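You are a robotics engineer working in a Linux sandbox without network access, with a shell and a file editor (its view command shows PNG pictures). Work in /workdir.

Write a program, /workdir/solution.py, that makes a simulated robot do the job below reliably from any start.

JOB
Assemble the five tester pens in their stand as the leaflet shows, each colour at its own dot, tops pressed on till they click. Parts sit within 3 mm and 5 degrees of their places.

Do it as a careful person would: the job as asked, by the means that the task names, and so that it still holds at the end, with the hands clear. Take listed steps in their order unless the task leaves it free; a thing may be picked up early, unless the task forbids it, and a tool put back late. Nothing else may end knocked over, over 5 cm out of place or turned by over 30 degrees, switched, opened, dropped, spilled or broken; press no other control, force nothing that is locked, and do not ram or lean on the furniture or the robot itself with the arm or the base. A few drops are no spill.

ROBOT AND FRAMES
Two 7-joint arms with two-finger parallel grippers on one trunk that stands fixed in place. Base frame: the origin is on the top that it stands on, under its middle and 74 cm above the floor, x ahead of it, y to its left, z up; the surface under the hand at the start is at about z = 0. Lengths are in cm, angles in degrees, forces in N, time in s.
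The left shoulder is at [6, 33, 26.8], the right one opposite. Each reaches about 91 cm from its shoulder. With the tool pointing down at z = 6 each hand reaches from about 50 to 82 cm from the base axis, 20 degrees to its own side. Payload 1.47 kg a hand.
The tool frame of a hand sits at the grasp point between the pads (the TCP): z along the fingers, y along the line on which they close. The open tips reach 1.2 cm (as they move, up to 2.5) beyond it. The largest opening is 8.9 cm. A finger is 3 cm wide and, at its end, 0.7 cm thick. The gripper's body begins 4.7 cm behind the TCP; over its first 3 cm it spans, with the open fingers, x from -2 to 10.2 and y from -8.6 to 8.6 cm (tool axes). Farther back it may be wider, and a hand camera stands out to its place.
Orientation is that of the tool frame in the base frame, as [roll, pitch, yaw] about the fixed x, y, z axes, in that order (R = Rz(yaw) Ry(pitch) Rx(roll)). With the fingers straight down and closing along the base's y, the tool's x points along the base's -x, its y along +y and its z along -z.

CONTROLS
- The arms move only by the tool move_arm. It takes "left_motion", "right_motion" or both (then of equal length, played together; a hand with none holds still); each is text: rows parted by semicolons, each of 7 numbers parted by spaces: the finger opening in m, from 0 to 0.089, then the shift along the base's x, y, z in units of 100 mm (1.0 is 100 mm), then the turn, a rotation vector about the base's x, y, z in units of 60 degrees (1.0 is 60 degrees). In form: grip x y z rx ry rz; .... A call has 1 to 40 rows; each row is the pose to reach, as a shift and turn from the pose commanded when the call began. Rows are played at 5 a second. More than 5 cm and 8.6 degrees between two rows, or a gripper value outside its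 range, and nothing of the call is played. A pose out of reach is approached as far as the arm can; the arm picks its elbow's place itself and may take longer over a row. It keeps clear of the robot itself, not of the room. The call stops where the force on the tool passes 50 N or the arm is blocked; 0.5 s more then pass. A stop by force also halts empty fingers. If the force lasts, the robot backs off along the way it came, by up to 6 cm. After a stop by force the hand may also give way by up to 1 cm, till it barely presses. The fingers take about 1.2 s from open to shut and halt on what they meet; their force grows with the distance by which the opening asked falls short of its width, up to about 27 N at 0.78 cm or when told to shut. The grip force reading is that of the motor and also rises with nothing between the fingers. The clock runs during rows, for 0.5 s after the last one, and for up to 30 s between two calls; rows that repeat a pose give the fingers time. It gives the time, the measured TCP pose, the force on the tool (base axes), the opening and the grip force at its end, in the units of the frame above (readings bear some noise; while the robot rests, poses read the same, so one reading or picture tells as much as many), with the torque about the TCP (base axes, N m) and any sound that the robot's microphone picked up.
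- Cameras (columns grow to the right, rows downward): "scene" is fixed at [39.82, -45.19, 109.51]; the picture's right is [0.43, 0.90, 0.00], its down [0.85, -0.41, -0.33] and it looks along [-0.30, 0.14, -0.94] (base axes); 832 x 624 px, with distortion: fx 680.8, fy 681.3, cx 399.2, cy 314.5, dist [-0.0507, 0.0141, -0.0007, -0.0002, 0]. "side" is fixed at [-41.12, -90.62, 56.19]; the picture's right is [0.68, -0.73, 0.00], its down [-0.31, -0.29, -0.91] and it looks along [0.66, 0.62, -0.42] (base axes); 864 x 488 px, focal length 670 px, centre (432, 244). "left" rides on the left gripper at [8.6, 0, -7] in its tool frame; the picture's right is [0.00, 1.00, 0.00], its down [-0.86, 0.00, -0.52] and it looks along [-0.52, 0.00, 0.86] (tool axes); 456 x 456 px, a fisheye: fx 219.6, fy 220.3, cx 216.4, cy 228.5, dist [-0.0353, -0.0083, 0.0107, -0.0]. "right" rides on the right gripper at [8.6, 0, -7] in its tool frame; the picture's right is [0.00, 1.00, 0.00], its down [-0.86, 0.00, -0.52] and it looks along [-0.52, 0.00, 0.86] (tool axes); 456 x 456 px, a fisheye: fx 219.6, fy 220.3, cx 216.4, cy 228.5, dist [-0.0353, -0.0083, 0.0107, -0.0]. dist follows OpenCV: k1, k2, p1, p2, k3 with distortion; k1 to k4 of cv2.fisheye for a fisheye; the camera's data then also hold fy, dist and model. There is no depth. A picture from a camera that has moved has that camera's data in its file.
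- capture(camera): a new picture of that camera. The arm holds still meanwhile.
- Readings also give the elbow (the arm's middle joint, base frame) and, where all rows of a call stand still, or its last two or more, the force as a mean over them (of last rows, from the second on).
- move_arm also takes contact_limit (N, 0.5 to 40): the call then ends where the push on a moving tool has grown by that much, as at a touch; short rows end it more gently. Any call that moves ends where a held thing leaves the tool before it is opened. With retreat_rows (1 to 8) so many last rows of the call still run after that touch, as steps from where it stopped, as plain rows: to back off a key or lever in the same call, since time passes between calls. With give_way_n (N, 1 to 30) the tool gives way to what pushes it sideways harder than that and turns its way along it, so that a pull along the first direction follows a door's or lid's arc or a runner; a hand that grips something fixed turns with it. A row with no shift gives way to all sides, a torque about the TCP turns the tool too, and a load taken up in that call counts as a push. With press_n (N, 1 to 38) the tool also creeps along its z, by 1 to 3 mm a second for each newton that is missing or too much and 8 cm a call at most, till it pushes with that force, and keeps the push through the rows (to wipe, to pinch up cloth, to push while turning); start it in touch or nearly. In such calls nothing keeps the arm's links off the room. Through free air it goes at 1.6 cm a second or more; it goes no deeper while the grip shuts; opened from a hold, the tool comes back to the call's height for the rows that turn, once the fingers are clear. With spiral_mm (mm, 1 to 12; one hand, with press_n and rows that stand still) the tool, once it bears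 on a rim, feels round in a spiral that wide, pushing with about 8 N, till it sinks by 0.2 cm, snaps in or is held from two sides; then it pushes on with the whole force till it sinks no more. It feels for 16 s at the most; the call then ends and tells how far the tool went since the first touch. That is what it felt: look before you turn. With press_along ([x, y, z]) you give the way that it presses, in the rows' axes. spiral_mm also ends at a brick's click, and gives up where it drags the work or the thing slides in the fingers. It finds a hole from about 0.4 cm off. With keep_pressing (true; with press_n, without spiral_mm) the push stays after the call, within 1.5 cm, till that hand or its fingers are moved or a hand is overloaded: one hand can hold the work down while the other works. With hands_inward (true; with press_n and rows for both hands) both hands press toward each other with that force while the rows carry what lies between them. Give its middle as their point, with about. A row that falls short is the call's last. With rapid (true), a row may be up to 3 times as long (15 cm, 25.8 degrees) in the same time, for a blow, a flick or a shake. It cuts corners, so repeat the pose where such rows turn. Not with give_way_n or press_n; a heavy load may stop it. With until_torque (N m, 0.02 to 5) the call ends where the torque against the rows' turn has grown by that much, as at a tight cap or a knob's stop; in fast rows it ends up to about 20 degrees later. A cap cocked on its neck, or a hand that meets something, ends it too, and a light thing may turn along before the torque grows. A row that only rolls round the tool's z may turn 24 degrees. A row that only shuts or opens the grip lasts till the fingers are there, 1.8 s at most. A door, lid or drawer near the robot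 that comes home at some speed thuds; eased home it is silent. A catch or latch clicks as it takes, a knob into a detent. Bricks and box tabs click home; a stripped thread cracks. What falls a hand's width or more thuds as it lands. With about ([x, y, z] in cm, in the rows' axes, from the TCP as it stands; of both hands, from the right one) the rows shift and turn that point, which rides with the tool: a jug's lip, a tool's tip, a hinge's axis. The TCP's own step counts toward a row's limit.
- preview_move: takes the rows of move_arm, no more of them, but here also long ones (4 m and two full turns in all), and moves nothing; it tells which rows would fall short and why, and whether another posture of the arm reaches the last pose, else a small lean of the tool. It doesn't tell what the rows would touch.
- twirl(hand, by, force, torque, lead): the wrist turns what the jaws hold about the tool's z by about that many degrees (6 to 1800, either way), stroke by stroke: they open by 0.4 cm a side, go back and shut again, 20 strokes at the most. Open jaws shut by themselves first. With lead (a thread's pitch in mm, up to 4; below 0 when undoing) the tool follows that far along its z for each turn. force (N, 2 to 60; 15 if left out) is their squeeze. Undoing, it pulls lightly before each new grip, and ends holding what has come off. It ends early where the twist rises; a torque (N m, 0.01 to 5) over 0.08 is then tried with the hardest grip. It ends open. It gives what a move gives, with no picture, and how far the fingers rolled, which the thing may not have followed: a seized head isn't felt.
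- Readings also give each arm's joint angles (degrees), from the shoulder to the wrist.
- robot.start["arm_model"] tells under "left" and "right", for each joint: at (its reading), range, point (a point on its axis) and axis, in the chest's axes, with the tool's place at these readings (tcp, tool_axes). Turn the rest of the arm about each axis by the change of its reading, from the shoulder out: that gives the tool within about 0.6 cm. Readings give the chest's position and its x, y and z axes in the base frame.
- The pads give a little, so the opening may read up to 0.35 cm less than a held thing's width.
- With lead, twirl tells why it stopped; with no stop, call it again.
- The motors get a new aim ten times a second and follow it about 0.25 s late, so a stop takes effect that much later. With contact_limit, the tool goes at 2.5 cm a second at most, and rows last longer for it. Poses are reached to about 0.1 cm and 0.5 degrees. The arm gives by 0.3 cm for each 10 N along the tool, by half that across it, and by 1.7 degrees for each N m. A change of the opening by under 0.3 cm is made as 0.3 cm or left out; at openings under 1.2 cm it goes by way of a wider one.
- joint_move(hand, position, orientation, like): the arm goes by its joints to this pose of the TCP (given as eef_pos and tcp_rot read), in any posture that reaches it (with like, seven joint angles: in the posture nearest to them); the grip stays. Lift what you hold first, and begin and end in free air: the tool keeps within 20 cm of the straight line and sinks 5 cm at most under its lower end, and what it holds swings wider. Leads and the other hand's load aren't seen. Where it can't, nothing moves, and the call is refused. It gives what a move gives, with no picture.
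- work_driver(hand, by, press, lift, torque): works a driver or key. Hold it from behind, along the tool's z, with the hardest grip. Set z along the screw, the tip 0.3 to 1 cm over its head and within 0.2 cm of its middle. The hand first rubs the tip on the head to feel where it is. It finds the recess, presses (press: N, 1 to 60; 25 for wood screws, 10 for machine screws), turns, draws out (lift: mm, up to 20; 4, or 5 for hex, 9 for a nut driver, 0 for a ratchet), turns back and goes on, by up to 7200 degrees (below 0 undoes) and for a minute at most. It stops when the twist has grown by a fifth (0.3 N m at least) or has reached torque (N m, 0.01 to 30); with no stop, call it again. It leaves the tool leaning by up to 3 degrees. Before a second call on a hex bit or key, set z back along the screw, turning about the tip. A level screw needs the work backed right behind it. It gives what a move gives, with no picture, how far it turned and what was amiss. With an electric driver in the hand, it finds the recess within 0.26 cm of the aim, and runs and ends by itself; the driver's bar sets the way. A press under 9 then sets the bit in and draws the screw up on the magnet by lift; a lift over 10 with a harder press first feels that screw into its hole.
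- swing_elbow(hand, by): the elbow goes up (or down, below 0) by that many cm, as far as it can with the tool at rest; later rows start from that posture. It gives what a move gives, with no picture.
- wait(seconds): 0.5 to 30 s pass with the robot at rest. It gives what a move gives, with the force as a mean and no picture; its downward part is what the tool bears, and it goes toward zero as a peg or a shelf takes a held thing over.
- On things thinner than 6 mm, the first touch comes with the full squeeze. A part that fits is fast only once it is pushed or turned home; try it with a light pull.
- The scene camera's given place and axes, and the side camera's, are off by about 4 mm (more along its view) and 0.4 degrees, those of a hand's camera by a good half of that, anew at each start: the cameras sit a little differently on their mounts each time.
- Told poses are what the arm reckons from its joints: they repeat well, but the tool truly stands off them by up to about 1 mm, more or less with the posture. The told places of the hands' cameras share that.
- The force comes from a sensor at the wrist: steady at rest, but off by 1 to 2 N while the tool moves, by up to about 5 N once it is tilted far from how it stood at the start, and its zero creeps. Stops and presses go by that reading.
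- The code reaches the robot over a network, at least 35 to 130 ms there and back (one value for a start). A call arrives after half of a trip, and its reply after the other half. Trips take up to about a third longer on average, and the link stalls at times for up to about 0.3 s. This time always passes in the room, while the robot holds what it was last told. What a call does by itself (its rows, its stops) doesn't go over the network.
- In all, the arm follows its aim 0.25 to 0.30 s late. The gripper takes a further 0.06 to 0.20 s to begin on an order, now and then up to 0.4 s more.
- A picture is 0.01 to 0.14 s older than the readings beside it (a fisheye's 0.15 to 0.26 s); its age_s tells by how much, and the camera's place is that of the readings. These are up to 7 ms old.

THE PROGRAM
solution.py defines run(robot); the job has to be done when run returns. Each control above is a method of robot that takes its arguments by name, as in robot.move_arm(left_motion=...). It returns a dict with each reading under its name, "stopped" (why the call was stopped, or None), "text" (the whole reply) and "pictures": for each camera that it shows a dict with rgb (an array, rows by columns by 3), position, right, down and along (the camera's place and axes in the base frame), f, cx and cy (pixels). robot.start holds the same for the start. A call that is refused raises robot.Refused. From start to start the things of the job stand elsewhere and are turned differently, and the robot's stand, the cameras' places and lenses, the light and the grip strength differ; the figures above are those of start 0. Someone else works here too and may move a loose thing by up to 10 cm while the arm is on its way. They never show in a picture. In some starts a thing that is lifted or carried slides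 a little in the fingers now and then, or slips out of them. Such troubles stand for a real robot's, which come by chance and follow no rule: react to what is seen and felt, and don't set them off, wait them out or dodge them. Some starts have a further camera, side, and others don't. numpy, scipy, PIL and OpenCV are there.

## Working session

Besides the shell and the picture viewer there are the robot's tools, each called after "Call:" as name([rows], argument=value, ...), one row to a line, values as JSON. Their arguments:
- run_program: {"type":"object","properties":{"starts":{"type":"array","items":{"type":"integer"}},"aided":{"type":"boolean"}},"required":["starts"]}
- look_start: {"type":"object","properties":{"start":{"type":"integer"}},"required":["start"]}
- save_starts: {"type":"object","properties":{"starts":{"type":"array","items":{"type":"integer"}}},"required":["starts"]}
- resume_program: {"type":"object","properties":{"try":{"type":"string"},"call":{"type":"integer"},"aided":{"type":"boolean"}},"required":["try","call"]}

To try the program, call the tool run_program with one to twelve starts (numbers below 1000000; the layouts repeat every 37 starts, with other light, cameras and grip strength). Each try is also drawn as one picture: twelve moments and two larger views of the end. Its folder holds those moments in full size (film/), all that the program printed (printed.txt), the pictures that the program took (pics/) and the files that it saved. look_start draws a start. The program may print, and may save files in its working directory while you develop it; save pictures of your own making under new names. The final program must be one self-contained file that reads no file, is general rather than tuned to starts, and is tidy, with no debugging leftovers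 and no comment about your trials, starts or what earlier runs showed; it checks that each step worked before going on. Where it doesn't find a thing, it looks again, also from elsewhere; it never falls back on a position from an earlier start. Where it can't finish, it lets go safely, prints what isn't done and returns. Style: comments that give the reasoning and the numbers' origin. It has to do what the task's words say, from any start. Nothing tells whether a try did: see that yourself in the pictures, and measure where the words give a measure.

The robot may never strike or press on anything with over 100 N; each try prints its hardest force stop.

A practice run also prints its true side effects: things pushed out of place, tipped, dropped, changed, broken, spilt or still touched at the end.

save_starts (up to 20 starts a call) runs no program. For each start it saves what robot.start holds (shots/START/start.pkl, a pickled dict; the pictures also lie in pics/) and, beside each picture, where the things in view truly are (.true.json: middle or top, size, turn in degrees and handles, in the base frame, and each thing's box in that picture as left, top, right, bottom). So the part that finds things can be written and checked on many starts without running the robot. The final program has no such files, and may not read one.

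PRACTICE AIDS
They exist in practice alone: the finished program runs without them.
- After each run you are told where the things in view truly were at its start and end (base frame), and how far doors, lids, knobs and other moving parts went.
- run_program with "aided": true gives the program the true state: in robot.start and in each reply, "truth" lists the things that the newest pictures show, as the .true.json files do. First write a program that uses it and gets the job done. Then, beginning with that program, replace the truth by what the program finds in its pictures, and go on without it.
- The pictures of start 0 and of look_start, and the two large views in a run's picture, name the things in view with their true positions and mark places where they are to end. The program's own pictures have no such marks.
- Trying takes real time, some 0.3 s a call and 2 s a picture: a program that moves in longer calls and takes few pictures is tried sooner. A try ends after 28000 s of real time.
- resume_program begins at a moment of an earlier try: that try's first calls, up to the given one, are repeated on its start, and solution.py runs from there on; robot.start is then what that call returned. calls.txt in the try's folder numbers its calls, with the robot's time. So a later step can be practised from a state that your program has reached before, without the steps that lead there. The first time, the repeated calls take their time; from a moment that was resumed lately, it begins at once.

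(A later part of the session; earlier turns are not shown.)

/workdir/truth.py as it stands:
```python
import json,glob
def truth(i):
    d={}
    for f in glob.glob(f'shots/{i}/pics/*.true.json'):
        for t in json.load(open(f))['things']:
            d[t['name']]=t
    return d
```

```bash
cd /workdir; cat src/80_job.py dbg.py; cat off.py tw.py t14.py
```

```text
# ---------------------------------------------------------------- the job

HOVER = 8.0
# How far each part's tip is taken past its rim: a barrel until its shoulder meets the hole's edge, a refill until
# the fingers are 0.5 cm over the barrel, a top by the length of its spigot.
DEPTH = {'barrel': 1.8, 'refill': 8.6, 'top': 0.8}
# Where to feel next for an opening that was missed, in steps along the pads (x) and across them (y). The pads centre
# a part across themselves, so most of the doubt lies along them.
PROBES = ((0, 0), (1, 0), (-1, 0), (0.5, 0.85), (-0.5, -0.85), (-0.5, 0.85), (0.5, -0.85), (2, 0), (-2, 0),
          (1.5, 0.85), (-1.5, -0.85), (-1.5, 0.85), (1.5, -0.85), (0, 1.7), (0, -1.7), (3, 0), (-3, 0))
PROBE_STEP = {'barrel': 0.5, 'refill': 0.4, 'top': 0.28}


class Job(Bench):
    def __init__(self, robot):
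        super().__init__(robot)
        self.setbacks, self.last_seen, self.upright, self.taken = collections.Counter(), {}, set(), None
        self.random = np.random.default_rng(0)

    def reachable(self, hand, holds, rise, solids):
        """(cost, hold, posture) for each posture from which the hand can come down by `rise` to one of the holds."""
        if not holds:
            return []
        stations = np.array([[hold.position + rise * UP, hold.position] for hold in holds])
        q, cost = hand.postures(stations, np.array([hold.R for hold in holds]), PALM_BALLS, solids, 8)
        return [(cost[i, j] + holds[i].cost, holds[i], q[i, j]) for i, j in zip(*np.nonzero(np.isfinite(cost)))]

    def nearest(self, hand, holds, rise, solids):
        """The handiest of the holds and the posture above it."""
        options = self.reachable(hand, holds, rise, solids)
        if not options:
            raise Trouble('the %s hand cannot get there' % hand.side)
        return min(options, key=lambda option: option[0] + np.linalg.norm(option[2] - hand.q) / 150)[1:]

    def fittings(self, held, width):
        """The free tool poses with the held part at full depth in its place."""
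        kind, colour = held.key
        tip = self.kit.hole(colour) + (RIM[kind] - DEPTH[kind]) * UP
        return clear_holds(standing_holds(held, tip, width), self.obstacles(held.key, *itertools.product(
            [own for own in SHAPES if (own, colour) in self.fitted], [colour])))

    def plan(self, part, holds, to_fit):
        """The best (hand, hold, posture above it), or None. With `to_fit`, the same hand must be able to go on
        to the stand. After setbacks chance weighs in, so that the same thing isn't tried over and over."""
        solids, styles, best = self.obstacles(part.key), {}, (np.inf,)
        for hold in holds:
            hold.cost += self.random.uniform(0, 0.5 * self.setbacks[part.key])
        for hold in clear_holds(holds, solids):
            styles.setdefault(hold.style, []).append(hold)
        for hand, group in itertools.product(sorted(self.hands, key=lambda hand: hand.parked), styles.values()):
            change = 1.5 * (not hand.other.parked)
            starts = group[0].cost + change < best[0] and self.reachable(hand, group[:24], HOVER, solids)
            if not starts:
                continue
            q = np.array([start[2] for start in starts])
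            costs = np.array([start[0] for start in starts]) + change + np.linalg.norm(q - hand.q, axis=1) / 150
            if to_fit and costs.min() < best[0]:
                ends = self.reachable(hand, self.fittings(group[0].held, group[0].width), DEPTH[part.kind] + 5, solids)
                costs += np.min([np.full(len(q), np.inf)]
                                + [cost + np.linalg.norm(q - end, axis=1) / 150 for cost, _, end in ends], 0)
            if costs.min() < best[0]:
                best = (costs.min(), hand) + starts[costs.argmin()][1:]
        return best[1:] or None

    def approach(self, key, holds_of, to_fit=False):
        """Brings a hand above the part, and looks again from there: the part may have been moved, and the arm's own
        errors cancel out from so near. Gives the hand and its hold, or None where there is no hold."""
        looked = None
        for _ in range(4):
            if key not in self.parts:
                self.search(key, self.last_seen.get(key, self.kit.board.origin))
            part = self.parts[key]
            self.last_seen[key] = part.centre
            plan = self.plan(part, holds_of(part), to_fit)
            if plan is None:
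                return None
            hand, hold, q = plan
            hand.set_opening(hold.opening)
            self.go(hand, q)
            if looked and looked[0] is hand and np.linalg.norm(part.centre - looked[1]) < 1:
                return hand, hold
            looked = hand, part.centre
            self.update([hand.look()], [other for other, thing in self.parts.items() if other not in self.fitted
                                        and (other == key or np.linalg.norm(thing.centre - part.centre) < 6)])
        raise Trouble('the %s does not keep still' % part.name)

    def lower(self, hand, hold):
        """Comes down to the hold, the last 2 cm slowly and ready to stop at a touch."""
        hand.reach(hold.position + 2 * UP, hold.R, contact_limit=6)
        hand.aim(np.zeros(3), hold.position + 2 * UP)
        hand.shift(hold.position - hand.position, step=0.4, contact_limit=4)
        if hand.position[2] > hold.position[2] + 0.25:
            raise Trouble('the fingers met something on their way down')

    def take(self, key, hand, hold, loosely=False):
        part = self.parts[key]
        self.lower(hand, hold)
        held = part.in_tool(hand.position, hand.R)
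        # The full squeeze comes at 0.78 cm under the part's width.
        hand.set_opening(0 if loosely else max(hold.width - 0.9, 0))
        least, most = (0.3, part.length + 0.4) if loosely else (hold.width - 0.35, hold.width + 0.3)
        if not least < hand.width < most:
            width = hand.width
            hand.set_opening(hold.opening)
            raise Trouble('the fingers closed to %.1f cm on the %s' % (width, part.name))
        # The pads have centred the part and, unless it is held from end to end, turned it square to themselves.
        axis = held.axis if hand.width > 2 else unit(held.axis * [1, 0, 1])
        hand.held = held.placed(held.centre * [1, 0, 1] - axis * held.length / 2, axis)
        hand.grip, hand.heard = (0.55 if loosely else hand.width), ''
        self.taken = hold
        del self.parts[key]
        hand.shift(HOVER * UP)
        self.check_grip(hand)

    def check_grip(self, hand):
        if hand.width < hand.grip - 0.25:
            part, hand.held = hand.load, None
            self.last_seen[part.key], self.doubtful = part.centre, True
            raise Trouble('the %s slipped from the fingers' % part.name)

    def let_go(self, hand, part, opening, rise):
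        hand.set_opening(opening)
        hand.held, self.parts[part.key] = None, part
        hand.shift(rise * UP)

    def feel(self, hand, rim, depth, step):
        """Lowers the held part from over the rim until it touches. Gives how deep its tip got and whether it touched."""
        hand.aim(hand.held.tip, rim + 0.6 * UP)
        reply = hand.shift(-(depth + 0.6) * UP, step=step, contact_limit=2.5)
        self.check_grip(hand)
        return rim[2] - hand.load.tip[2], bool(reply['stopped'])

    def press(self, hand, forces):
        """Whether the top clicked home. That takes about 14 N."""
        for force in forces:
            if 'snap' not in hand.heard:
                hand.shift(np.zeros(3), rest=8, press_n=force, press_along=[0, 0, -1])
        return 'snap' in hand.heard

    def insert(self, hand):
        """Feels for the opening and takes the held part into it."""
        kind, colour = hand.held.key
        across = unit(hand.R[:, 1] * [1, 1, 0])
        steps = PROBE_STEP[kind] * np.array([np.cross(UP, across), across])
        for probe in PROBES:
            rim = self.kit.hole(colour) + RIM[kind] * UP + probe @ steps
            if kind == 'barrel':
                if self.feel(hand, rim, DEPTH[kind], 0.4)[0] > 0.9:
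                    return
            elif kind == 'refill':
                # Beside the barrel the refill would come down on the stand, 7.4 cm below the rim.
                if self.feel(hand, rim, DEPTH[kind], 0.4)[0] > 8:
                    return
            else:
                depth, touched = self.feel(hand, rim, DEPTH[kind] + 0.6, 0.1)
                if touched and depth > 0.35:
                    return
            hand.shift((rim[2] + 0.6 - hand.load.tip[2]) * UP, step=1.5)
        self.upright.discard(colour)
        raise Trouble('the %s found no way in' % hand.held.name)

    def carry(self, hand, width):
        """Brings the held part over its place, and gives the tool's pose for it at full depth."""
        goal, q = self.nearest(hand, self.fittings(hand.held, width), DEPTH[hand.held.kind] + 5, self.obstacles())
        self.go(hand, q)
        self.check_grip(hand)
        return goal

    def fit(self, key):
        kind, colour = key
        if kind != 'barrel' and colour not in self.upright:
            self.straighten(colour)
        found = self.approach(key, square_holds, to_fit=True)
        if not found:
            return False
        hand, hold = found
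        self.take(key, hand, hold)
        goal = self.carry(hand, hold.width)
        if not self.check_stand(hand):
            goal = self.carry(hand, hold.width)
        hand.reach(goal.position + (DEPTH[kind] + 0.6) * UP, goal.R, contact_limit=6)
        self.insert(hand)
        clicked = kind == 'top' and self.press(hand, (15, 19))
        if kind == 'barrel':
            # Its shoulder catches on the hole's edge while it is gripped; it slides home between loosened pads.
            hand.set_opening(hold.width + 0.3)
        elif kind == 'top':
            hand.shift(0.3 * UP)
        self.let_go(hand, self.kit.fitted(*key), hold.width + 0.8, 7)
        self.confirm(key, hand, clicked)
        self.fitted.add(key)
        return True

    def confirm(self, key, hand, clicked):
        view = hand.look()

    def from_above(self, colour, height, sides, opening):
        """Brings a hand over a pen, for its fingertips to come straight down to that height over the stand."""
        barrel = self.kit.fitted('barrel', colour)
        position = self.kit.hole(colour) + (height + finger_reach(opening)) * UP
        holds = [Hold(barrel, position, tool_axes(-UP, side), opening, opening, 0) for side in sides]
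        solids = self.obstacles(*itertools.product(SHAPES, [colour]))
        options = [(cost + np.linalg.norm(q - hand.q) / 150 + 1.5 * (not hand.other.parked), hand, hold, q)
                   for hand in self.hands for cost, hold, q in self.reachable(hand, holds, 5, solids)]
        if not options:
            raise Trouble('neither hand gets over the %s pen' % colour)
        _, hand, hold, q = min(options, key=lambda option: option[0])
        hand.set_opening(opening)
        self.go(hand, q)
        return hand, hold

    def straighten(self, colour):
        """A barrel may lean by 5 degrees in its hole, 0.8 cm at the rim, and is too clear to see which way.
        Closing the fingers on its rim, across the row and then along it, stands it up."""
        width = 2 * SHAPES['barrel'][-1][2]
        for side in self.kit.stand.axes.T[1::-1]:
            hand, hold = self.from_above(colour, RIM['top'] - 1.2, (side, -side), width + 2.1)
            self.lower(hand, hold)
            hand.set_opening(width - 0.4)
            found = hand.width > width - 0.25
            hand.set_opening(width + 1)
            hand.shift(5 * UP)
            if not found:
                raise Trouble('the %s barrel is not in its hole' % colour)
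        self.upright.add(colour)

    def move_out(self, key):
        """Lifts a part out of a corner and lays it where it can be taken properly."""
        found = not self.parts[key].upright and self.approach(key, loose_holds)
        if not found:
            return False
        hand, hold = found
        self.take(key, hand, hold, loosely=True)
        self.lay_down(hand)
        return True

    def lay_down(self, hand):
        held, solids, options = hand.held, self.obstacles(), []
        for spot, cost in self.kit.spots():
            if all(np.linalg.norm(part.centre[:2] - spot[:2]) > 5 for part in self.parts.values()):
                holds = clear_holds(lying_holds(held, hand.R, self.kit, spot, hand.width), solids)
                best = {hold: (own + cost + np.linalg.norm(q - hand.q) / 150, hold, q) for own, hold, q in sorted(
                    self.reachable(hand, holds, HOVER, solids), key=lambda o: -o[0] - np.linalg.norm(o[2] - hand.q) / 150)}
                options += best.values()
        for _, hold, q in sorted(options, key=lambda option: option[0] + self.random.uniform(0, 1))[:30]:
            part = hold.part
            if self.plan(part, square_holds(part), True):
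                self.go(hand, q)
                self.check_grip(hand)
                hand.reach(hold.position + 1.5 * UP, hold.R, contact_limit=6)
                hand.shift(-1.6 * UP, step=0.2, contact_limit=2.5)
                self.let_go(hand, part, hand.width + 1, HOVER)
                return
        raise Trouble('there is no place to lay the %s down' % held.name)

    def plan_push(self, key):
        """The best (hand, push, posture above it) that gives a lying part more room, or None. Pushes are drawn
        by chance, and then again around the best ones that an arm can make."""
        part = self.parts[key]
        near = sorted((other for other in self.parts.values() if not other.upright and other.kind == part.kind
                       and np.linalg.norm(other.centre - part.centre) < 7),
                      key=lambda other: np.linalg.norm(other.centre - part.centre))
        keys = [other.key for other in near]
        huddle, solids = Huddle(near, self.things(*keys)[2:]), self.obstacles(*keys)
        figures, best = self.random.uniform(*PUSH_RANGE.T, (60000, 8)), (np.inf,)
        for spread in (2, 1, 0.5, 0):
            pushes, figures = huddle.judge(figures, solids + FEET)
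            pushes, costs = pushes[:150], []
            if not pushes:
                break
            stations = np.array([push.position + [HOVER * UP, np.zeros(3), push.way] for push in pushes])
            for hand in self.hands:
                q, cost = hand.postures(stations, np.array([push.R for push in pushes]), PALM_BALLS, solids, 4)
                cost = (np.array([push.cost for push in pushes])[:, None] + 0.2 * cost + 0.2 * (not hand.other.parked)
                        + np.linalg.norm(q - hand.q, axis=-1) / 1000)
                i, j = np.unravel_index(cost.argmin(), cost.shape)
                best = min(best, (cost[i, j], hand, pushes[i], q[i, j]), key=lambda option: option[0])
                costs.append(cost.min(1))
            parents = figures[np.argsort(np.min(costs, 0))[:30]]
            figures = self.random.normal(np.repeat(parents, 120, 0), spread * PUSH_STEP)
        return best[1:] or None

    def nudge(self, key):
        return False

    def put_back(self, hand):
        """Sets the held part down as it was taken."""
        hold = self.taken
        _, q = self.nearest(hand, [hold], HOVER, self.obstacles())
        self.go(hand, q)
        hand.reach(hold.position + 5 * UP, hold.R, contact_limit=6)
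        hand.aim(np.zeros(3), hold.position + 5 * UP)
        hand.shift(hold.position - hand.position, step=0.4, contact_limit=2.5)
        self.let_go(hand, hold.part, max(hold.opening, hand.width + 0.6), HOVER)

    def recover(self):
        """Gets the hands clear and empty."""
        for hand in self.hands:
            if not hand.parked and hand.position[2] < 20:
                hand.shift(min(20 - hand.position[2], HOVER) * UP, contact_limit=8)
            if hand.held:
                self.put_back(hand)

    def assemble(self, kind, colours):
        """Fits this kind of part to each pen. What can be taken as it lies goes first, which makes room for the rest."""
        while True:
            if self.doubtful:
                self.review()
            todo = sorted(((kind, colour) for colour in colours if (kind, colour) not in self.fitted
                           and self.setbacks[kind, colour] < 6), key=self.setbacks.__getitem__)
            if not todo:
                return [colour for colour in colours if (kind, colour) in self.fitted]
            for action, key in itertools.product((self.fit, self.move_out, self.nudge), todo):
                try:
                    if action(key):
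                        self.setbacks[key] += 0.25 * (key not in self.fitted)
                        break
                except Trouble as trouble:
                    print('Trying again:', trouble)
                    self.setbacks[key] += 1
                    self.recover()
                    break
            else:
                self.setbacks.update(todo * 2)

    def work(self):
        self.survey()
        colours = self.assemble('barrel', self.kit.order)
        for colour in colours[::-1]:
            self.straighten(colour)
        colours = self.assemble('refill', colours)
        self.update(self.look_along(BOARD_ENDS[0]), [('top', colour) for colour in colours])
        self.assemble('top', colours)
import pickle,time,traceback,inspect
np.set_printoptions(precision=2,suppress=True,linewidth=170)
class Spy:
    def __init__(s,r): s.r=r; s.start=r.start; s.Refused=r.Refused; s.log=[]; s.n=0; s.truth={}; s.v=False; s.last=None; s.all=[]
    def __getattr__(s,name):
        def f(**k):
            s.n+=1
            try: L=getattr(s.r,name)(**k)
            except s.r.Refused as e:
                h=[h for h in JOB.hands if h.side==k.get('hand')]
                print('  #%d'%s.n,name,'REFUSED',*([h[0].q.round(),np.round(k['like']),h[0].arm.agility(np.array([h[0].q,k['like']]))] if h else [str(e)[:150]]));raise
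            if name=='capture': s.truth={t['name'].replace('pen ','').replace('bare ',''):t for t in L.get('truth',[])}
            elif name!='wait':
                h=k.get('hand') or ('left' if 'left_motion' in k else 'right')
                ex=[l for l in L['text'].split('\n') if not l.startswith(('left','right','chest','time','head'))]
                s.last=' '.join(map(str,['  #%d'%s.n,name[:4],h[0],L[h+'_eef_pos'],'F',L[h+'_force'],'w',L[h+'_width'],[e[:110] for e in ex]]))
                s.all.append(s.last+' '+inspect.stack()[2].function+' '+inspect.stack()[3].function+' '+str(L[h+'_joint angles']))
                if name=='joint_move' and np.abs(np.array(L[h+'_joint angles'])-k['like']).max()>12: print('  #%d other posture'%s.n,np.round(k['like']),np.round(L[h+'_joint angles']))
                if s.v or [l for l in ex if l!='heard: snap' and 'changed by as much' not in l]: print(s.last)
            return L
        return f
def wrap(cls,name,after=None,before=None):
    old=getattr(cls,name)
    def f(self,*a,**k):
        if before: before(self,*a,**k)
        r=old(self,*a,**k)
        if after: after(self,r,*a,**k)
        return r
    setattr(cls,name,f)
def off(part):
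    t=SPY.truth.get(part.name)
    return '?' if t is None else '%s tilt %d'%(np.array(t['centre'])-part.centre,t['tilt'])
def on_look(hand,view):
    tag=inspect.stack()[2].function
    SPY.log.append(dict(n=SPY.n,tag=tag,side=hand.side,picture=view.picture,position=hand.position,R=hand.R,width=hand.width,mount=hand.mount,white=hand.white,truth=SPY.truth,held=hand.held and (hand.held.key,hand.held.tip,hand.held.axis),
       parts={k:(p.tip,p.axis) for k,p in JOB.parts.items()},cur=CUR[0],order=JOB.kit and JOB.kit.order,kit=JOB.kit and (JOB.kit.board.origin.copy(),JOB.kit.board.yaw,JOB.kit.stand.origin.copy(),JOB.kit.stand.yaw)))
    if hand.held:
        t=SPY.truth.get(hand.held.name)
        if t:
            e=(np.array(t['centre'])-hand.load.centre)@hand.R
            if np.linalg.norm(e)>.33 or abs(t['tilt']-np.degrees(np.arccos(abs(hand.load.axis[2]))))>3: print('  #%d'%SPY.n,'HELD off',hand.held.name,e,'tilt',t['tilt'])
    for k in JOB.fitted:
        p=JOB.parts[k];t=SPY.truth.get(p.name)
        if t and k[0]!='refill':
            bad=t['tilt']>1 or np.linalg.norm(np.array(t['centre'])-p.centre)>.33
            if bad!=(k in BAD): BAD.symmetric_difference_update([k]);print('  #%d'%SPY.n,'LEANS' if bad else 'straight',p.name,off(p))
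CUR=[None];BAD=set();BEFORE={}
def on_take(job,key,hand,hold,**k):
    CUR[0]=key;t=SPY.truth.get(job.parts[key].name)
    if key[0]!='barrel' and not job.parts[key].upright or t and np.linalg.norm(t['centre']-job.parts[key].centre)>.25:
        print('#%d'%SPY.n,'take',*key,hand.side[0],np.array(hold.style),'cost %.1f'%hold.cost,'op %.1f'%hold.opening,off(job.parts[key]))
def on_update(j,r,views,keys):
    for k in keys:
        a,b=BEFORE.get(k),j.parts.get(k)
        if a and b is None: print('  #%d LOST'%SPY.n,*k)
        elif a and len(BEFORE)>5 and (np.linalg.norm(a.centre-b.centre)>.5 or a.axis@b.axis<.9): print('  #%d MOVED'%SPY.n,*k,b.centre-a.centre,'dot %.1f'%(a.axis@b.axis),off(b))
def hooks():
    wrap(Hand,'look',on_look);wrap(Job,'take',before=on_take)
    wrap(Job,'feel',lambda j,r,*a:FEEL.append('%.2f%s'%(r[0],'*' if r[1] else '')))
    wrap(Job,'insert',lambda j,r,*a:len(FEEL)>1 and print('  #%d feel'%SPY.n,CUR[0],*FEEL),lambda *a:FEEL.clear())
    wrap(Job,'press',lambda j,r,*a:r or print('  #%d NO SNAP'%SPY.n,CUR[0],*FEEL))
    wrap(Job,'survey',lambda j,r:len(j.parts)<15 and print('#%d'%SPY.n,'survey misses',[k for k in PARTS if k not in j.parts]))
    wrap(Job,'check_stand',lambda j,r,*a:j.doubtful and print('  STAND relocated',j.kit.stand.origin,j.kit.stand.yaw))
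    wrap(Job,'search',before=lambda j,k,n:print('  #%d search'%SPY.n,k))
    wrap(Job,'update',on_update,lambda j,*a:(BEFORE.clear(),BEFORE.update(j.parts)))
    wrap(Job,'assemble',before=lambda j,k,c:dump(j,k))
    wrap(Job,'nudge',before=lambda j,k:dump(j,'nudge'))
    wrap(Job,'recover',before=lambda j:print(SPY.last,*FEEL))
    wrap(Job,'review',before=lambda j:print('  #%d review'%SPY.n))
    wrap(Job,'lay_down',before=lambda j,h:print('  grip %.2f'%h.width))
DUMPED=set()
def dump(j,tag):
    if tag in DUMPED: return
    DUMPED.add(tag);tag in ('top','nudge') and print('#%d'%SPY.n,'stage',tag)
    k=j.kit
    pickle.dump(dict(n=SPY.n,board=(k.board.origin,k.board.yaw),stand=(k.stand.origin,k.stand.yaw),order=k.order,parts={a:(p.tip,p.axis) for a,p in j.parts.items()},fitted=j.fitted,upright=j.upright,
      hands=[(h.mount,h.white,h.opening) for h in j.hands],start={a:SPY.start[a] for a in ('arm_model','chest position')}),open('state_%s.pkl'%tag,'wb'))
def restore(robot,path):
    global SPY,JOB
    d=pickle.load(open(path,'rb'));SPY=Spy(robot);SPY.n=d['n'];SPY.start=dict(robot.start,**d['start']);hooks();j=JOB=Job(SPY)
    j.kit=Kit(Place(*d['board']),Place(*d['stand']),d['order']);j.parts={a:Part(*a,*v) for a,v in d['parts'].items()};j.fitted=d['fitted'];j.upright=d.get('upright',set(COLOURS))
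    for h,(m,w,o) in zip(j.hands,d['hands']): h.mount,h.white,h.opening=m,w,o
    return j
def finish(f):
    try: f()
    except Exception: print(traceback.format_exc()[-900:])
    print('END missing',[k for k in PARTS if k not in JOB.fitted],'cpu %d'%time.process_time())
    pickle.dump(SPY.log,open('log.pkl','wb'));open('all.txt','w').write('\n'.join(SPY.all))
FEEL=[]
def run(robot):
    global SPY,JOB
    SPY=Spy(robot);hooks();JOB=Job(SPY)
    finish(JOB.work)
import pickle,time,glob,sys
for f in sorted(glob.glob('/workdir/src/*.py')): exec(compile(open(f).read(),f,'exec'))
np.set_printoptions(precision=2,suppress=True,linewidth=170)
class Fake:
    class Refused(Exception): pass
    def __init__(s,i): s.start=pickle.load(open(f'/workdir/shots/{i}/start.pkl','rb'))
def mk(robot):
    rd=dict(robot.start);L=Hand(robot,'left',rd);R=Hand(robot,'right',rd);L.other=R;R.other=L;return L,R
# truth-based world for offline tests
from off import *
from truth import truth
def world(i):
    t=truth(i)
    bl=[v for k,v in t.items() if 'barrel' in k];rf=[v for k,v in t.items() if 'refill' in k]
    Sx=np.median([v['centre'][0] for v in bl])-1.1 if bl else np.median([v['centre'][0] for v in rf])-4.7
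    off={'blue':34.5,'orange':30.3,'red':26.1,'black':21.9,'green':17.7}
    Sy=np.median([v['centre'][1]-off[v['name'].split()[0]] for v in bl])
    I=np.eye(3)
    fix=dict(table=Box([0,0,-5],I,[400,400,10]),board=Box([Sx+.2,Sy,0.45],I,[15.5,75,0.9]),stand=Box([Sx,Sy,3.4],I,[7,23,5]),
      block=Box([Sx+4.7,Sy-26,3.15],I,[3.6,21,4.5]),rack=Box([Sx-3.2,Sy-26,1.7],I,[3.5,20.8,1.6]),
      rail1=Box([Sx+1.1-3.2,Sy+26.1,1.75],I,[1.2,21,1.7]),rail2=Box([Sx+1.1+3.2,Sy+26.1,1.75],I,[1.2,21,1.7]))
    parts={}
    for k,v in t.items():
        w=k.split()
        if 'barrel' in k: parts['barrel',w[0]]=Part('barrel',w[0],np.array(v['centre'])-[5.9,0,0],[1,0,0])
        elif 'refill' in k: parts['refill',w[1]]=Part('refill',w[1],np.array(v['centre'])-[0,0,5.25],[0,0,1])
        elif 'pen top' in k:
            a=UP if v['tilt']<20 else heading(v['yaw']+90)
            parts['top',w[0]]=Part('top',w[0],np.array(v['centre'])-1.8*a,a)
    return Sx,Sy,fix,parts
from tw import *
def mkjob(i,flip=1):
    Sx,Sy,fix,parts=world(i)
    job=Job(Fake(i));job.kit=kit=Kit(Place([Sx+1,Sy,.9],0),Place([Sx,Sy,5.9],0),list(COLOURS))
    for h in job.hands: h.readings[h.side+'_joint angles']=Hand.REST.copy()
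    job.hands[1].readings['right_joint angles']=Hand.REST+[0,20,0,0,0,0,0]
    for c in COLOURS:
        for k in ('barrel','refill'): job.parts[k,c]=kit.fitted(k,c);job.fitted.add((k,c))
        p=parts['top',c]
        job.parts['top',c]=p if p.upright else kit.lying('top',c,p.centre,bearing(p.axis*flip))
    return job
def simpush(job,k,push):
    part=job.parts[k]
    near=[part]+[o for o in job.parts.values() if not o.upright and o is not part and np.linalg.norm(o.centre-part.centre)<10]
    H=Huddle(near,job.things(*[o.key for o in near])[2:])
    b=both_fingers(TIP_BALLS,np.array([push.opening]));b[...,:3]=placed(b,push.position[None]+np.random.normal(0,.1,3)*[1,1,0],push.R[None])
    D,j=H.shove(b,flat(push.way)[None],np.random.uniform(0,.6))
    for o,d in zip(near,D[0]): job.parts[o.key]=job.kit.lying(*o.key,H.origin+[d[2].real,d[2].imag,0],np.degrees(np.angle(d[4]-d[0])))
if __name__=='__main__':
  for i in [int(a) for a in sys.argv[2:]] or range(int(sys.argv[1]),37,2):
    job=mkjob(i);out=[];t=time.time();n=0
    todo=[('top',c) for c in COLOURS]
    while todo:
        for f,k in itertools.product((square_holds,loose_holds),todo):
            p=job.parts[k]
            if p.upright and f is loose_holds: continue
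            r=job.plan(p,f(p),f is square_holds)
            if r:
                if not p.upright: out.append('%s:%s%s%.1f'%(k[1][:3],f.__name__[0].upper(),'e' if r[1].width>3 else '',r[1].cost))
                todo.remove(k);job.parts[k]=job.kit.fitted(*k);job.fitted.add(k);break
        else:
            n+=1
            if n>5: break
            k=todo[n%len(todo)];r=job.plan_push(k)
            out.append('PUSH %s %s'%(k[1][:3],r and '%.1f'%r[1].cost))
            if r: simpush(job,k,r[1])
    print(i,*out,'STUCK' if todo else '',*[k[1] for k in todo],'%.0fs'%(time.time()-t),flush=True)
```

View /workdir/start0/pics/000_scene.png

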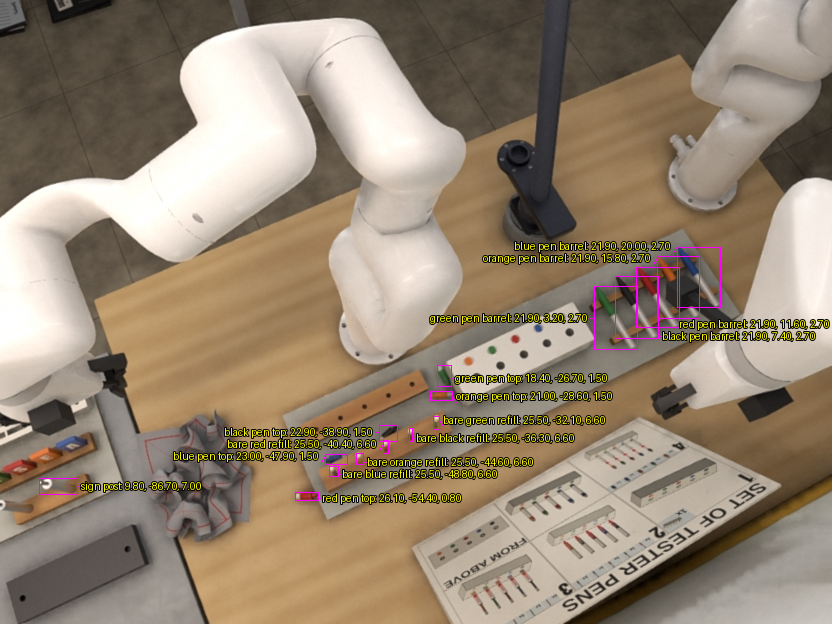

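```bash
cd /workdir; cat t20.py; ls v | tail -30; ls runs | tail -30; cat exp.py; cat truth.py
```

```text
from tw import *
ims=[]
col={'black':(0,0,0),'blue':(255,60,0),'red':(0,0,255),'green':(0,160,0),'orange':(0,140,255)}
S=7
for i in range(37):
    Sx,Sy,fix,parts=world(i)
    kit=Kit(Place([Sx+1,Sy,.9],0),Place([Sx,Sy,5.9],0),list(COLOURS))
    im=np.full((330,190,3),255,np.uint8)
    m=np.array([Sx-2,Sy-26])
    def px(p): return (int((p[0]-m[0])*S+95),int((m[1]-p[1])*S+165))
    for b in [kit.plate,kit.holder]+kit.wood[:2]:
        cv2.rectangle(im,px(b.centre-b.half),px(b.centre+b.half),(120,120,120),1)
    cv2.circle(im,px([6,-33]),int(5.2*S),(200,0,200),1)
    for k,p in parts.items():
        if k[0]=='top':
            if p.upright: cv2.circle(im,px(p.centre),5,col[k[1]],1)
            else:
                n=np.cross(UP,p.axis)
                for a,b,r in SHAPES['top']: cv2.fillPoly(im,[np.array([px(p.at(a)+r*n),px(p.at(b)+r*n),px(p.at(b)-r*n),px(p.at(a)-r*n)])],col[k[1]])
    cv2.putText(im,'%d (%.0f,%.0f)'%(i,Sx,Sy),(2,14),0,.5,(0,0,0));cv2.rectangle(im,(0,0),(189,329),(255,0,255))
    ims.append(im)
ims+= [np.zeros_like(im)]*3
cv2.imwrite('v/a.png',np.vstack([np.hstack(ims[k*10:k*10+10]) for k in range(4)]))
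a.png
b.png
sheet0.png
sheet12.png
sheet18.png
sheet24.png
sheet30.png
sheet6.png
022_start54
022_start56
022_start57
022_start62
022_start65
022_start67
022_start69
022_start70
023_start38
024_start49
024_start54
024_start65
024_start75
025_start54
025_start65
026_start102
026_start79
026_start81
026_start91
027_start49
028_start49
029_start49
030_start49
031_start49
032_start102
033_start102
034_start102
035_start49
036_start79
037_start49
import re
def run(robot):
    j=restore(robot,'/workdir/runs/024_start49/state_nudge.pkl')
    def T(r): return [l for l in r['text'].split('\n') if not l.startswith(('left_','right_','chest','time','head'))]
    def f():
        hand=j.hands[1];out=[]
        for yaw in (0,30,60,90):
            R0=tool_axes(-UP,heading(yaw))
            hold,q=j.nearest(hand,[Hold(None,np.array([28,-33,16.]),turn([0,1,0],30)@R0,0,0,0)],5,j.obstacles())
            j.go(hand,q)
            for op in (0,4.3):
              hand.set_opening(op)
              for tilt in (20,30,40,55):
                z=3.5
                R=turn([0,1,0],tilt)@R0;tw=Rotation.from_matrix(R@hand.R.T).as_rotvec(degrees=True)
                xs=np.append(24,np.arange(19.5,10,-.25))
                rows='; '.join(' '.join('%.4f'%v for v in [hand.opening/100,*((np.array([x,-33,z])-hand.position)/10),*(tw/60)]) for x in xs)
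                t=T(robot.preview_move(right_motion=rows));m=re.search(r'\(row (\d+): ([^;]*); short by (\S+)',t[0])
                if m:
                    x=xs[int(m[1])-1]+float(m[3]);q=hand.q
                    for xx in np.linspace(28,x,6): q,ok=hand.arm.solve(np.array([[xx,-33,z]]),R[None],q)
                    c,r=hand.arm.body(q,np.zeros((1,4)))
                    print(yaw,op,tilt,'x %.2f'%x,m[2][8:26],'arm %.1f'%hand.arm.own_gap(c,r)[0])
                else: print(yaw,op,tilt,t)
    finish(f)
import json,glob
def truth(i):
    d={}
    for f in glob.glob(f'shots/{i}/pics/*.true.json'):
        for t in json.load(open(f))['things']:
            d[t['name']]=t
    return d
```

```bash
cd /workdir; python3 t20.py; cp v/a.png v/layouts.png
```

```text
(no output)
```

View /workdir/v/layouts.png

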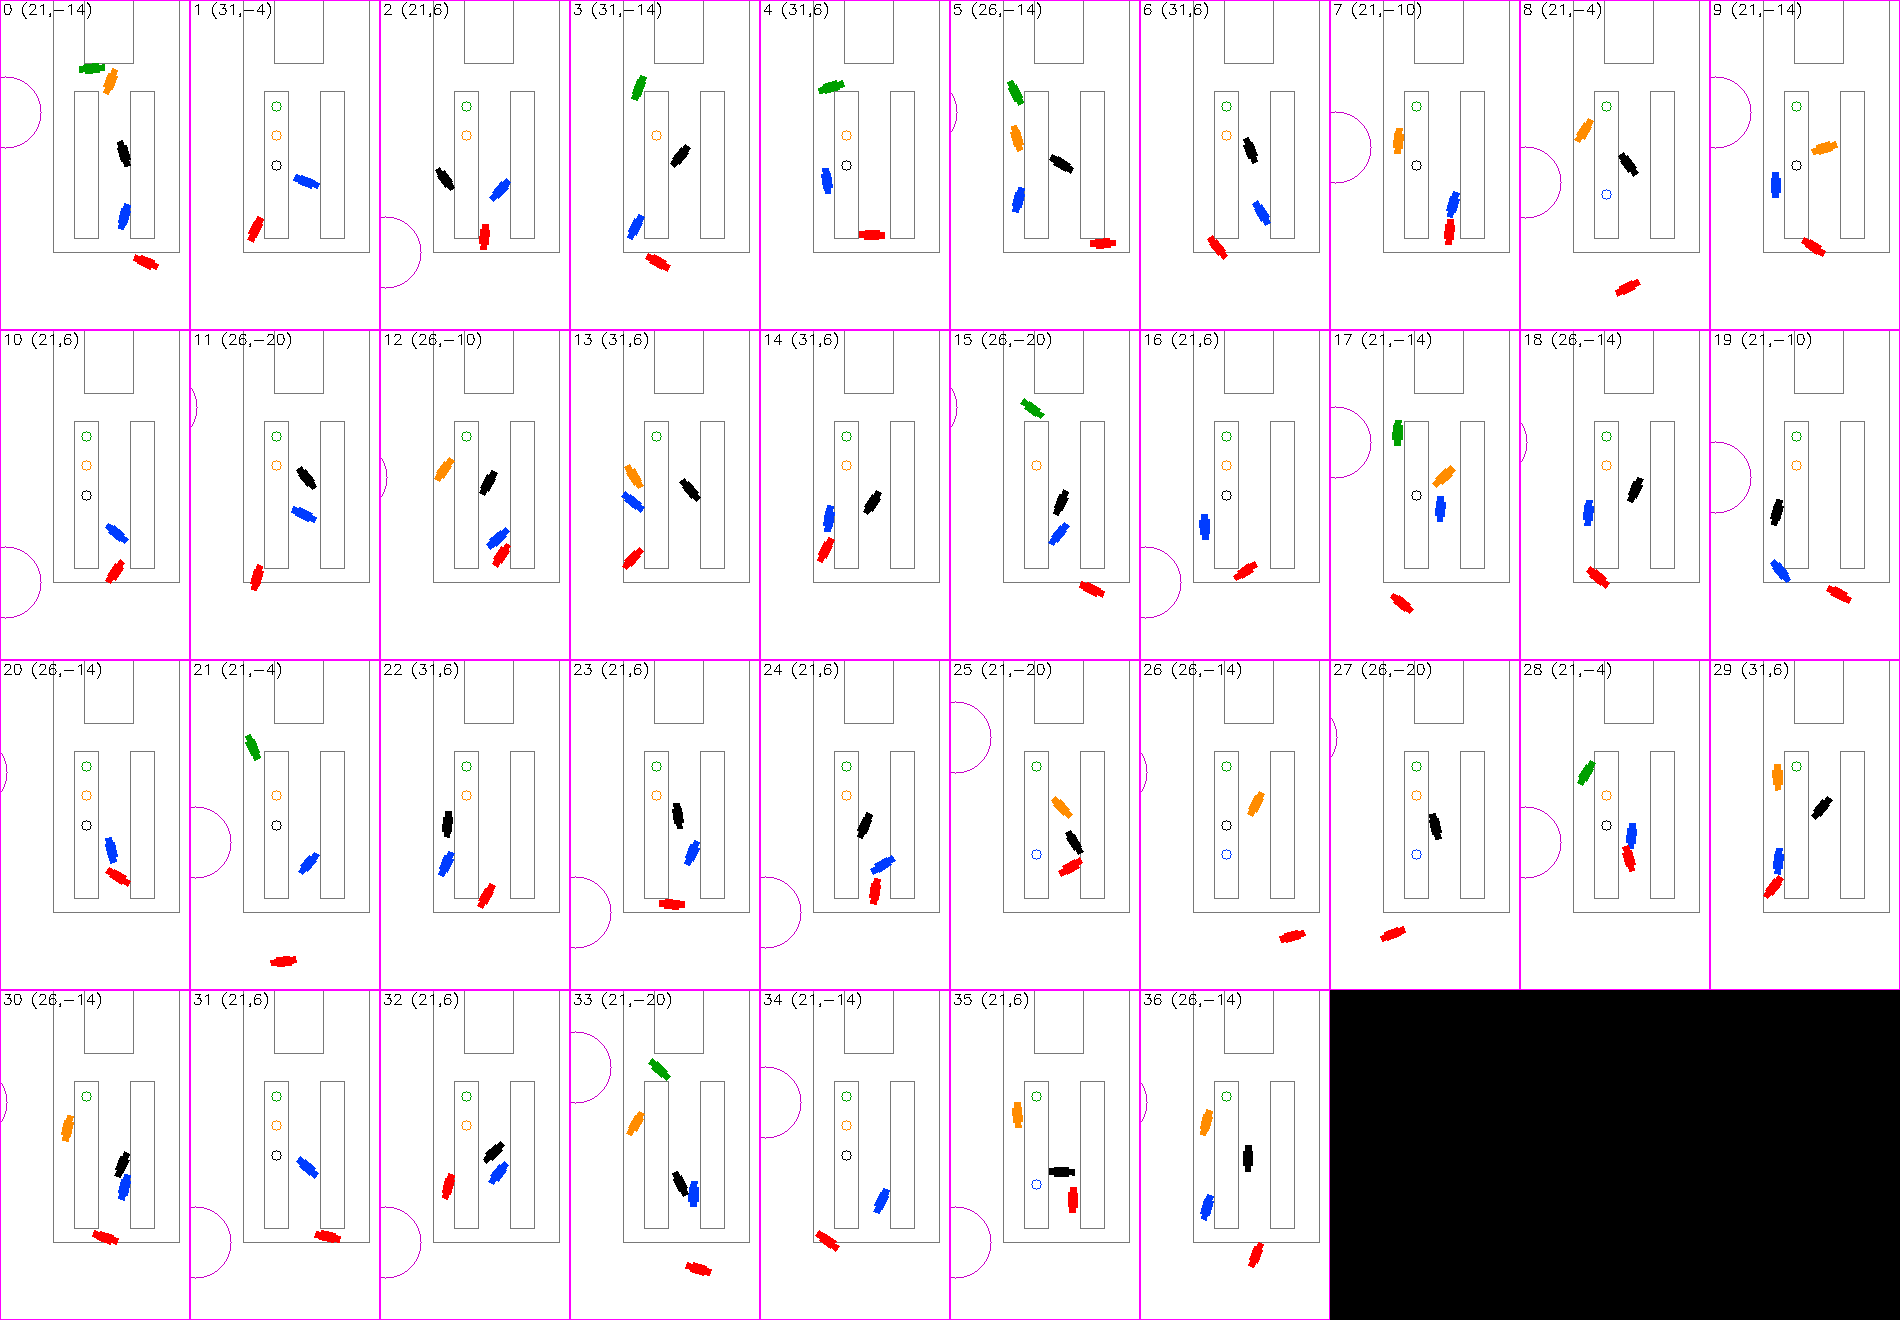

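```bash
cd /workdir; ls runs/026_start81 runs/024_start75; cat runs/026_start81/printed.txt | cut -c1-200 | head -40; cat runs/026_start79/printed.txt | cut -c1-200 | tail -22
```

```text
runs/024_start75:
calls.txt
film
film.png
log.pkl
pics
printed.txt
solution.py
state_barrel.pkl
state_refill.pkl
state_top.pkl

runs/026_start81:
all.txt
calls.txt
film
film.png
log.pkl
pics
printed.txt
solution.py
state_barrel.pkl
state_nudge.pkl
state_refill.pkl
state_top.pkl
  #106 LEANS blue barrel [-0.09  0.04 -0.01] tilt 3
  #250 straight blue barrel [ 0.11 -0.16 -0.01] tilt 0
  #250 LOST refill green
  #269 LOST refill orange
  #308 search ('refill', 'green')
  #332 search ('refill', 'orange')
  #358 LOST refill orange
  #358 search ('refill', 'orange')
#392 stage top
Trying again: the left hand was stopped short
  #422 move l [17.5, -27.12, 12.33] F [-0.5, -0.2, -0.1] w 2.16 [] 0.65*
  #427 joint_move REFUSED [  60.   35.   25.   87.  -16.   62. -136.] [  58.   35.   28.   87.  -18.   62. -150.] [7.14 7.12]
  #428 joint_move REFUSED [  60.   35.   25.   87.  -16.   62. -136.] [  58.   35.   28.   87.  -18.   62. -150.] [7.14 7.12]
  #430 joint_move REFUSED [  58.   34.   24.   90.  -16.   58. -137.] [  58.   35.   28.   87.  -18.   62. -150.] [7.35 7.12]
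  #432 joint_move REFUSED [  57.   36.   24.   88.  -15.   62. -138.] [  58.   35.   28.   87.  -18.   62. -150.] [7.23 7.12]
  #434 joint_move REFUSED [  56.   36.   24.   90.  -20.   60. -144.] [  58.   35.   28.   87.  -18.   62. -150.] [7.4  7.12]
Trying again: the left arm did not arrive
  #433 join l [23.0, -24.89, 10.5] F [-0.5, -0.1, 0.3] w 2.16 [] 0.65*
Trying again: the left hand was stopped short
  #439 move l [17.57, -27.16, 12.48] F [-0.5, 0.2, 0.0] w 2.16 [] 0.65*
  #444 joint_move REFUSED [  58.   35.   28.   87.  -17.   62. -136.] [  56.   36.   30.   87.  -20.   62. -149.] [7.13 7.1 ]
  #445 joint_move REFUSED [  58.   35.   28.   87.  -17.   62. -136.] [  56.   36.   30.   87.  -20.   62. -149.] [7.13 7.1 ]
  #447 joint_move REFUSED [  54.   36.   29.   85.  -18.   59. -144.] [  56.   36.   30.   87.  -20.   62. -149.] [6.97 7.1 ]
  #449 joint_move REFUSED [  55.   36.   29.   85.  -19.   60. -146.] [  56.   36.   30.   87.  -20.   62. -149.] [6.96 7.1 ]
  #451 joint_move REFUSED [  54.   36.   29.   86.  -20.   65. -149.] [  56.   36.   30.   87.  -20.   62. -149.] [7.04 7.1 ]
Trying again: the left arm did not arrive
  #450 join l [20.69, -25.67, 14.09] F [-0.6, 0.0, 0.4] w 2.16 [] 0.65*
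  #453 joint_move REFUSED [  54.   33.   30.   81.  -18.   73. -150.] [  56.   36.   31.   87.  -20.   62. -149.] [6.51 7.09]
  #454 joint_move REFUSED [  54.   33.   30.   81.  -18.   73. -150.] [  56.   36.   31.   87.  -20.   62. -149.] [6.51 7.09]
  #456 joint_move REFUSED [  55.   32.   31.   82.  -22.   68. -153.] [  56.   36.   31.   87.  -20.   62. -149.] [6.65 7.09]
  #458 joint_move REFUSED [  54.   33.   32.   83.  -19.   67. -150.] [  56.   36.   31.   87.  -20.   62. -149.] [6.68 7.09]
  #460 joint_move REFUSED [  54.   36.   30.   86.  -21.   62. -150.] [  56.   36.   31.   87.  -20.   62. -149.] [7.02 7.09]
Trying again: the left arm did not arrive
  #459 join l [20.34, -27.42, 14.24] F [-0.5, 0.2, 0.1] w 2.16 [] 0.65*
  #462 joint_move REFUSED [  54.   33.   32.   81.  -19.   70. -151.] [  56.   36.   30.   87.  -19.   62. -149.] [6.51 7.1 ]
  #463 joint_move REFUSED [  54.   33.   32.   81.  -19.   70. -151.] [  56.   36.   30.   87.  -19.   62. -149.] [6.51 7.1 ]
  #465 joint_move REFUSED [  57.   34.   28.   83.  -20.   62. -148.] [  56.   36.   30.   87.  -19.   62. -149.] [6.8 7.1]
  #467 joint_move REFUSED [  56.   35.   29.   86.  -19.   63. -148.] [  56.   36.   30.   87.  -19.   62. -149.] [7.01 7.1 ]
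  #469 joint_move REFUSED [  54.   35.   27.   88.  -21.   63. -149.] [  56.   36.   30.   87.  -19.   62. -149.] [7.2 7.1]
Trying again: the left arm did not arrive
  File "solution.py", line 1713, in f
    r=old(self,*a,**k)
  File "solution.py", line 1654, in recover
    self.put_back(hand)
    ~~~~~~~~~~~~~^^^^^^
  File "solution.py", line 1642, in put_back
    self.go(hand, q)
    ~~~~~~~^^^^^^^^^
  File "solution.py", line 1218, in go
    hand.travel(q, self.obstacles())
    ~~~~~~~~~~~^^^^^^^^^^^^^^^^^^^^^
  File "solution.py", line 391, in travel
    if all(self.joint_step(q) for q in legs):
       ~~~^^^^^^^^^^^^^^^^^^^^^^^^^^^^^^^^^^
  File "solution.py", line 391, in <genexpr>
    if all(self.joint_step(q) for q in legs):
           ~~~~~~~~~~~~~~~^^^
  File "solution.py", line 404, in joint_step
    raise Trouble('the %s arm was stopped on its way' % self.side)
<run_path>.Trouble: the right arm was stopped on its way

END missing [('top', 'blue'), ('top', 'green'), ('top', 'orange')] cpu 140
```

```bash
cd /workdir; tail -8 runs/026_start79/all.txt | cut -c1-330; echo; tail -12 runs/036_start79/printed.txt | cut -c1-200; grep -h "END missing" runs/02[3-6]*/printed.txt
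```

```text
  #591 join r [19.8, -36.68, 11.82] F [-0.5, -0.5, -1.2] w 4.35 [] <genexpr> travel [-51.4, -38.6, 45.1, 162.0, 15.7, 80.1, 152.4]
  #594 join r [19.83, -36.69, 11.84] F [-0.4, -0.5, -1.3] w 4.35 [] <genexpr> travel [-54.4, -40.6, 48.3, 161.8, 17.7, 80.9, 150.1]
  #595 move r [19.81, -36.64, 5.94] F [-0.5, -0.6, -1.3] w 4.35 [] reach lower [-59.4, -28.3, 57.4, 165.6, 18.8, 65.3, 154.7]
  #596 move r [19.76, -36.66, 3.87] F [-0.5, -0.5, -1.2] w 4.35 [] lower take [-63.5, -22.0, 61.6, 166.4, 16.9, 58.7, 157.6]
  #597 move r [19.78, -36.67, 3.88] F [-0.7, -0.4, -0.4] w 3.59 [] set_opening take [-63.5, -22.1, 61.6, 166.4, 16.9, 58.7, 157.5]
  #598 move r [19.76, -36.68, 11.84] F [-0.4, -0.6, -1.4] w 3.59 [] take f [-53.8, -40.4, 47.7, 161.9, 17.4, 80.8, 150.3]
  #599 move r [19.71, -36.7, 19.86] F [-0.5, -0.8, -1.5] w 3.59 [] recover f [-53.1, -48.7, 39.4, 153.5, 12.2, 97.2, 146.4]
  #600 join r [19.91, -36.65, 18.17] F [-0.7, -0.4, -2.5] w 0.0 ['stopped (right hand): the held thing left the tool; the commanded pose is now the measured one'] <genexpr> travel [-53.5, -47.0, 41.3, 155.1, 13.5, 94.2, 147.3]

[ 19.21 -29.33   5.29] ["right hand out of reach, approached as far as the arm can: row 3 (row 3: the arm would meet the robot's body; short by 0.6 cm and 0.0 degrees)", "right joints allow a turn abo
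END missing [('top', 'blue'), ('top', 'red'), ('top', 'green')] cpu 42
END missing [('top', 'blue'), ('top', 'green'), ('top', 'orange')] cpu 140
END missing [('top', 'blue'), ('top', 'red'), ('top', 'green'), ('top', 'orange')] cpu 46
END missing [('top', 'green')] cpu 117
```

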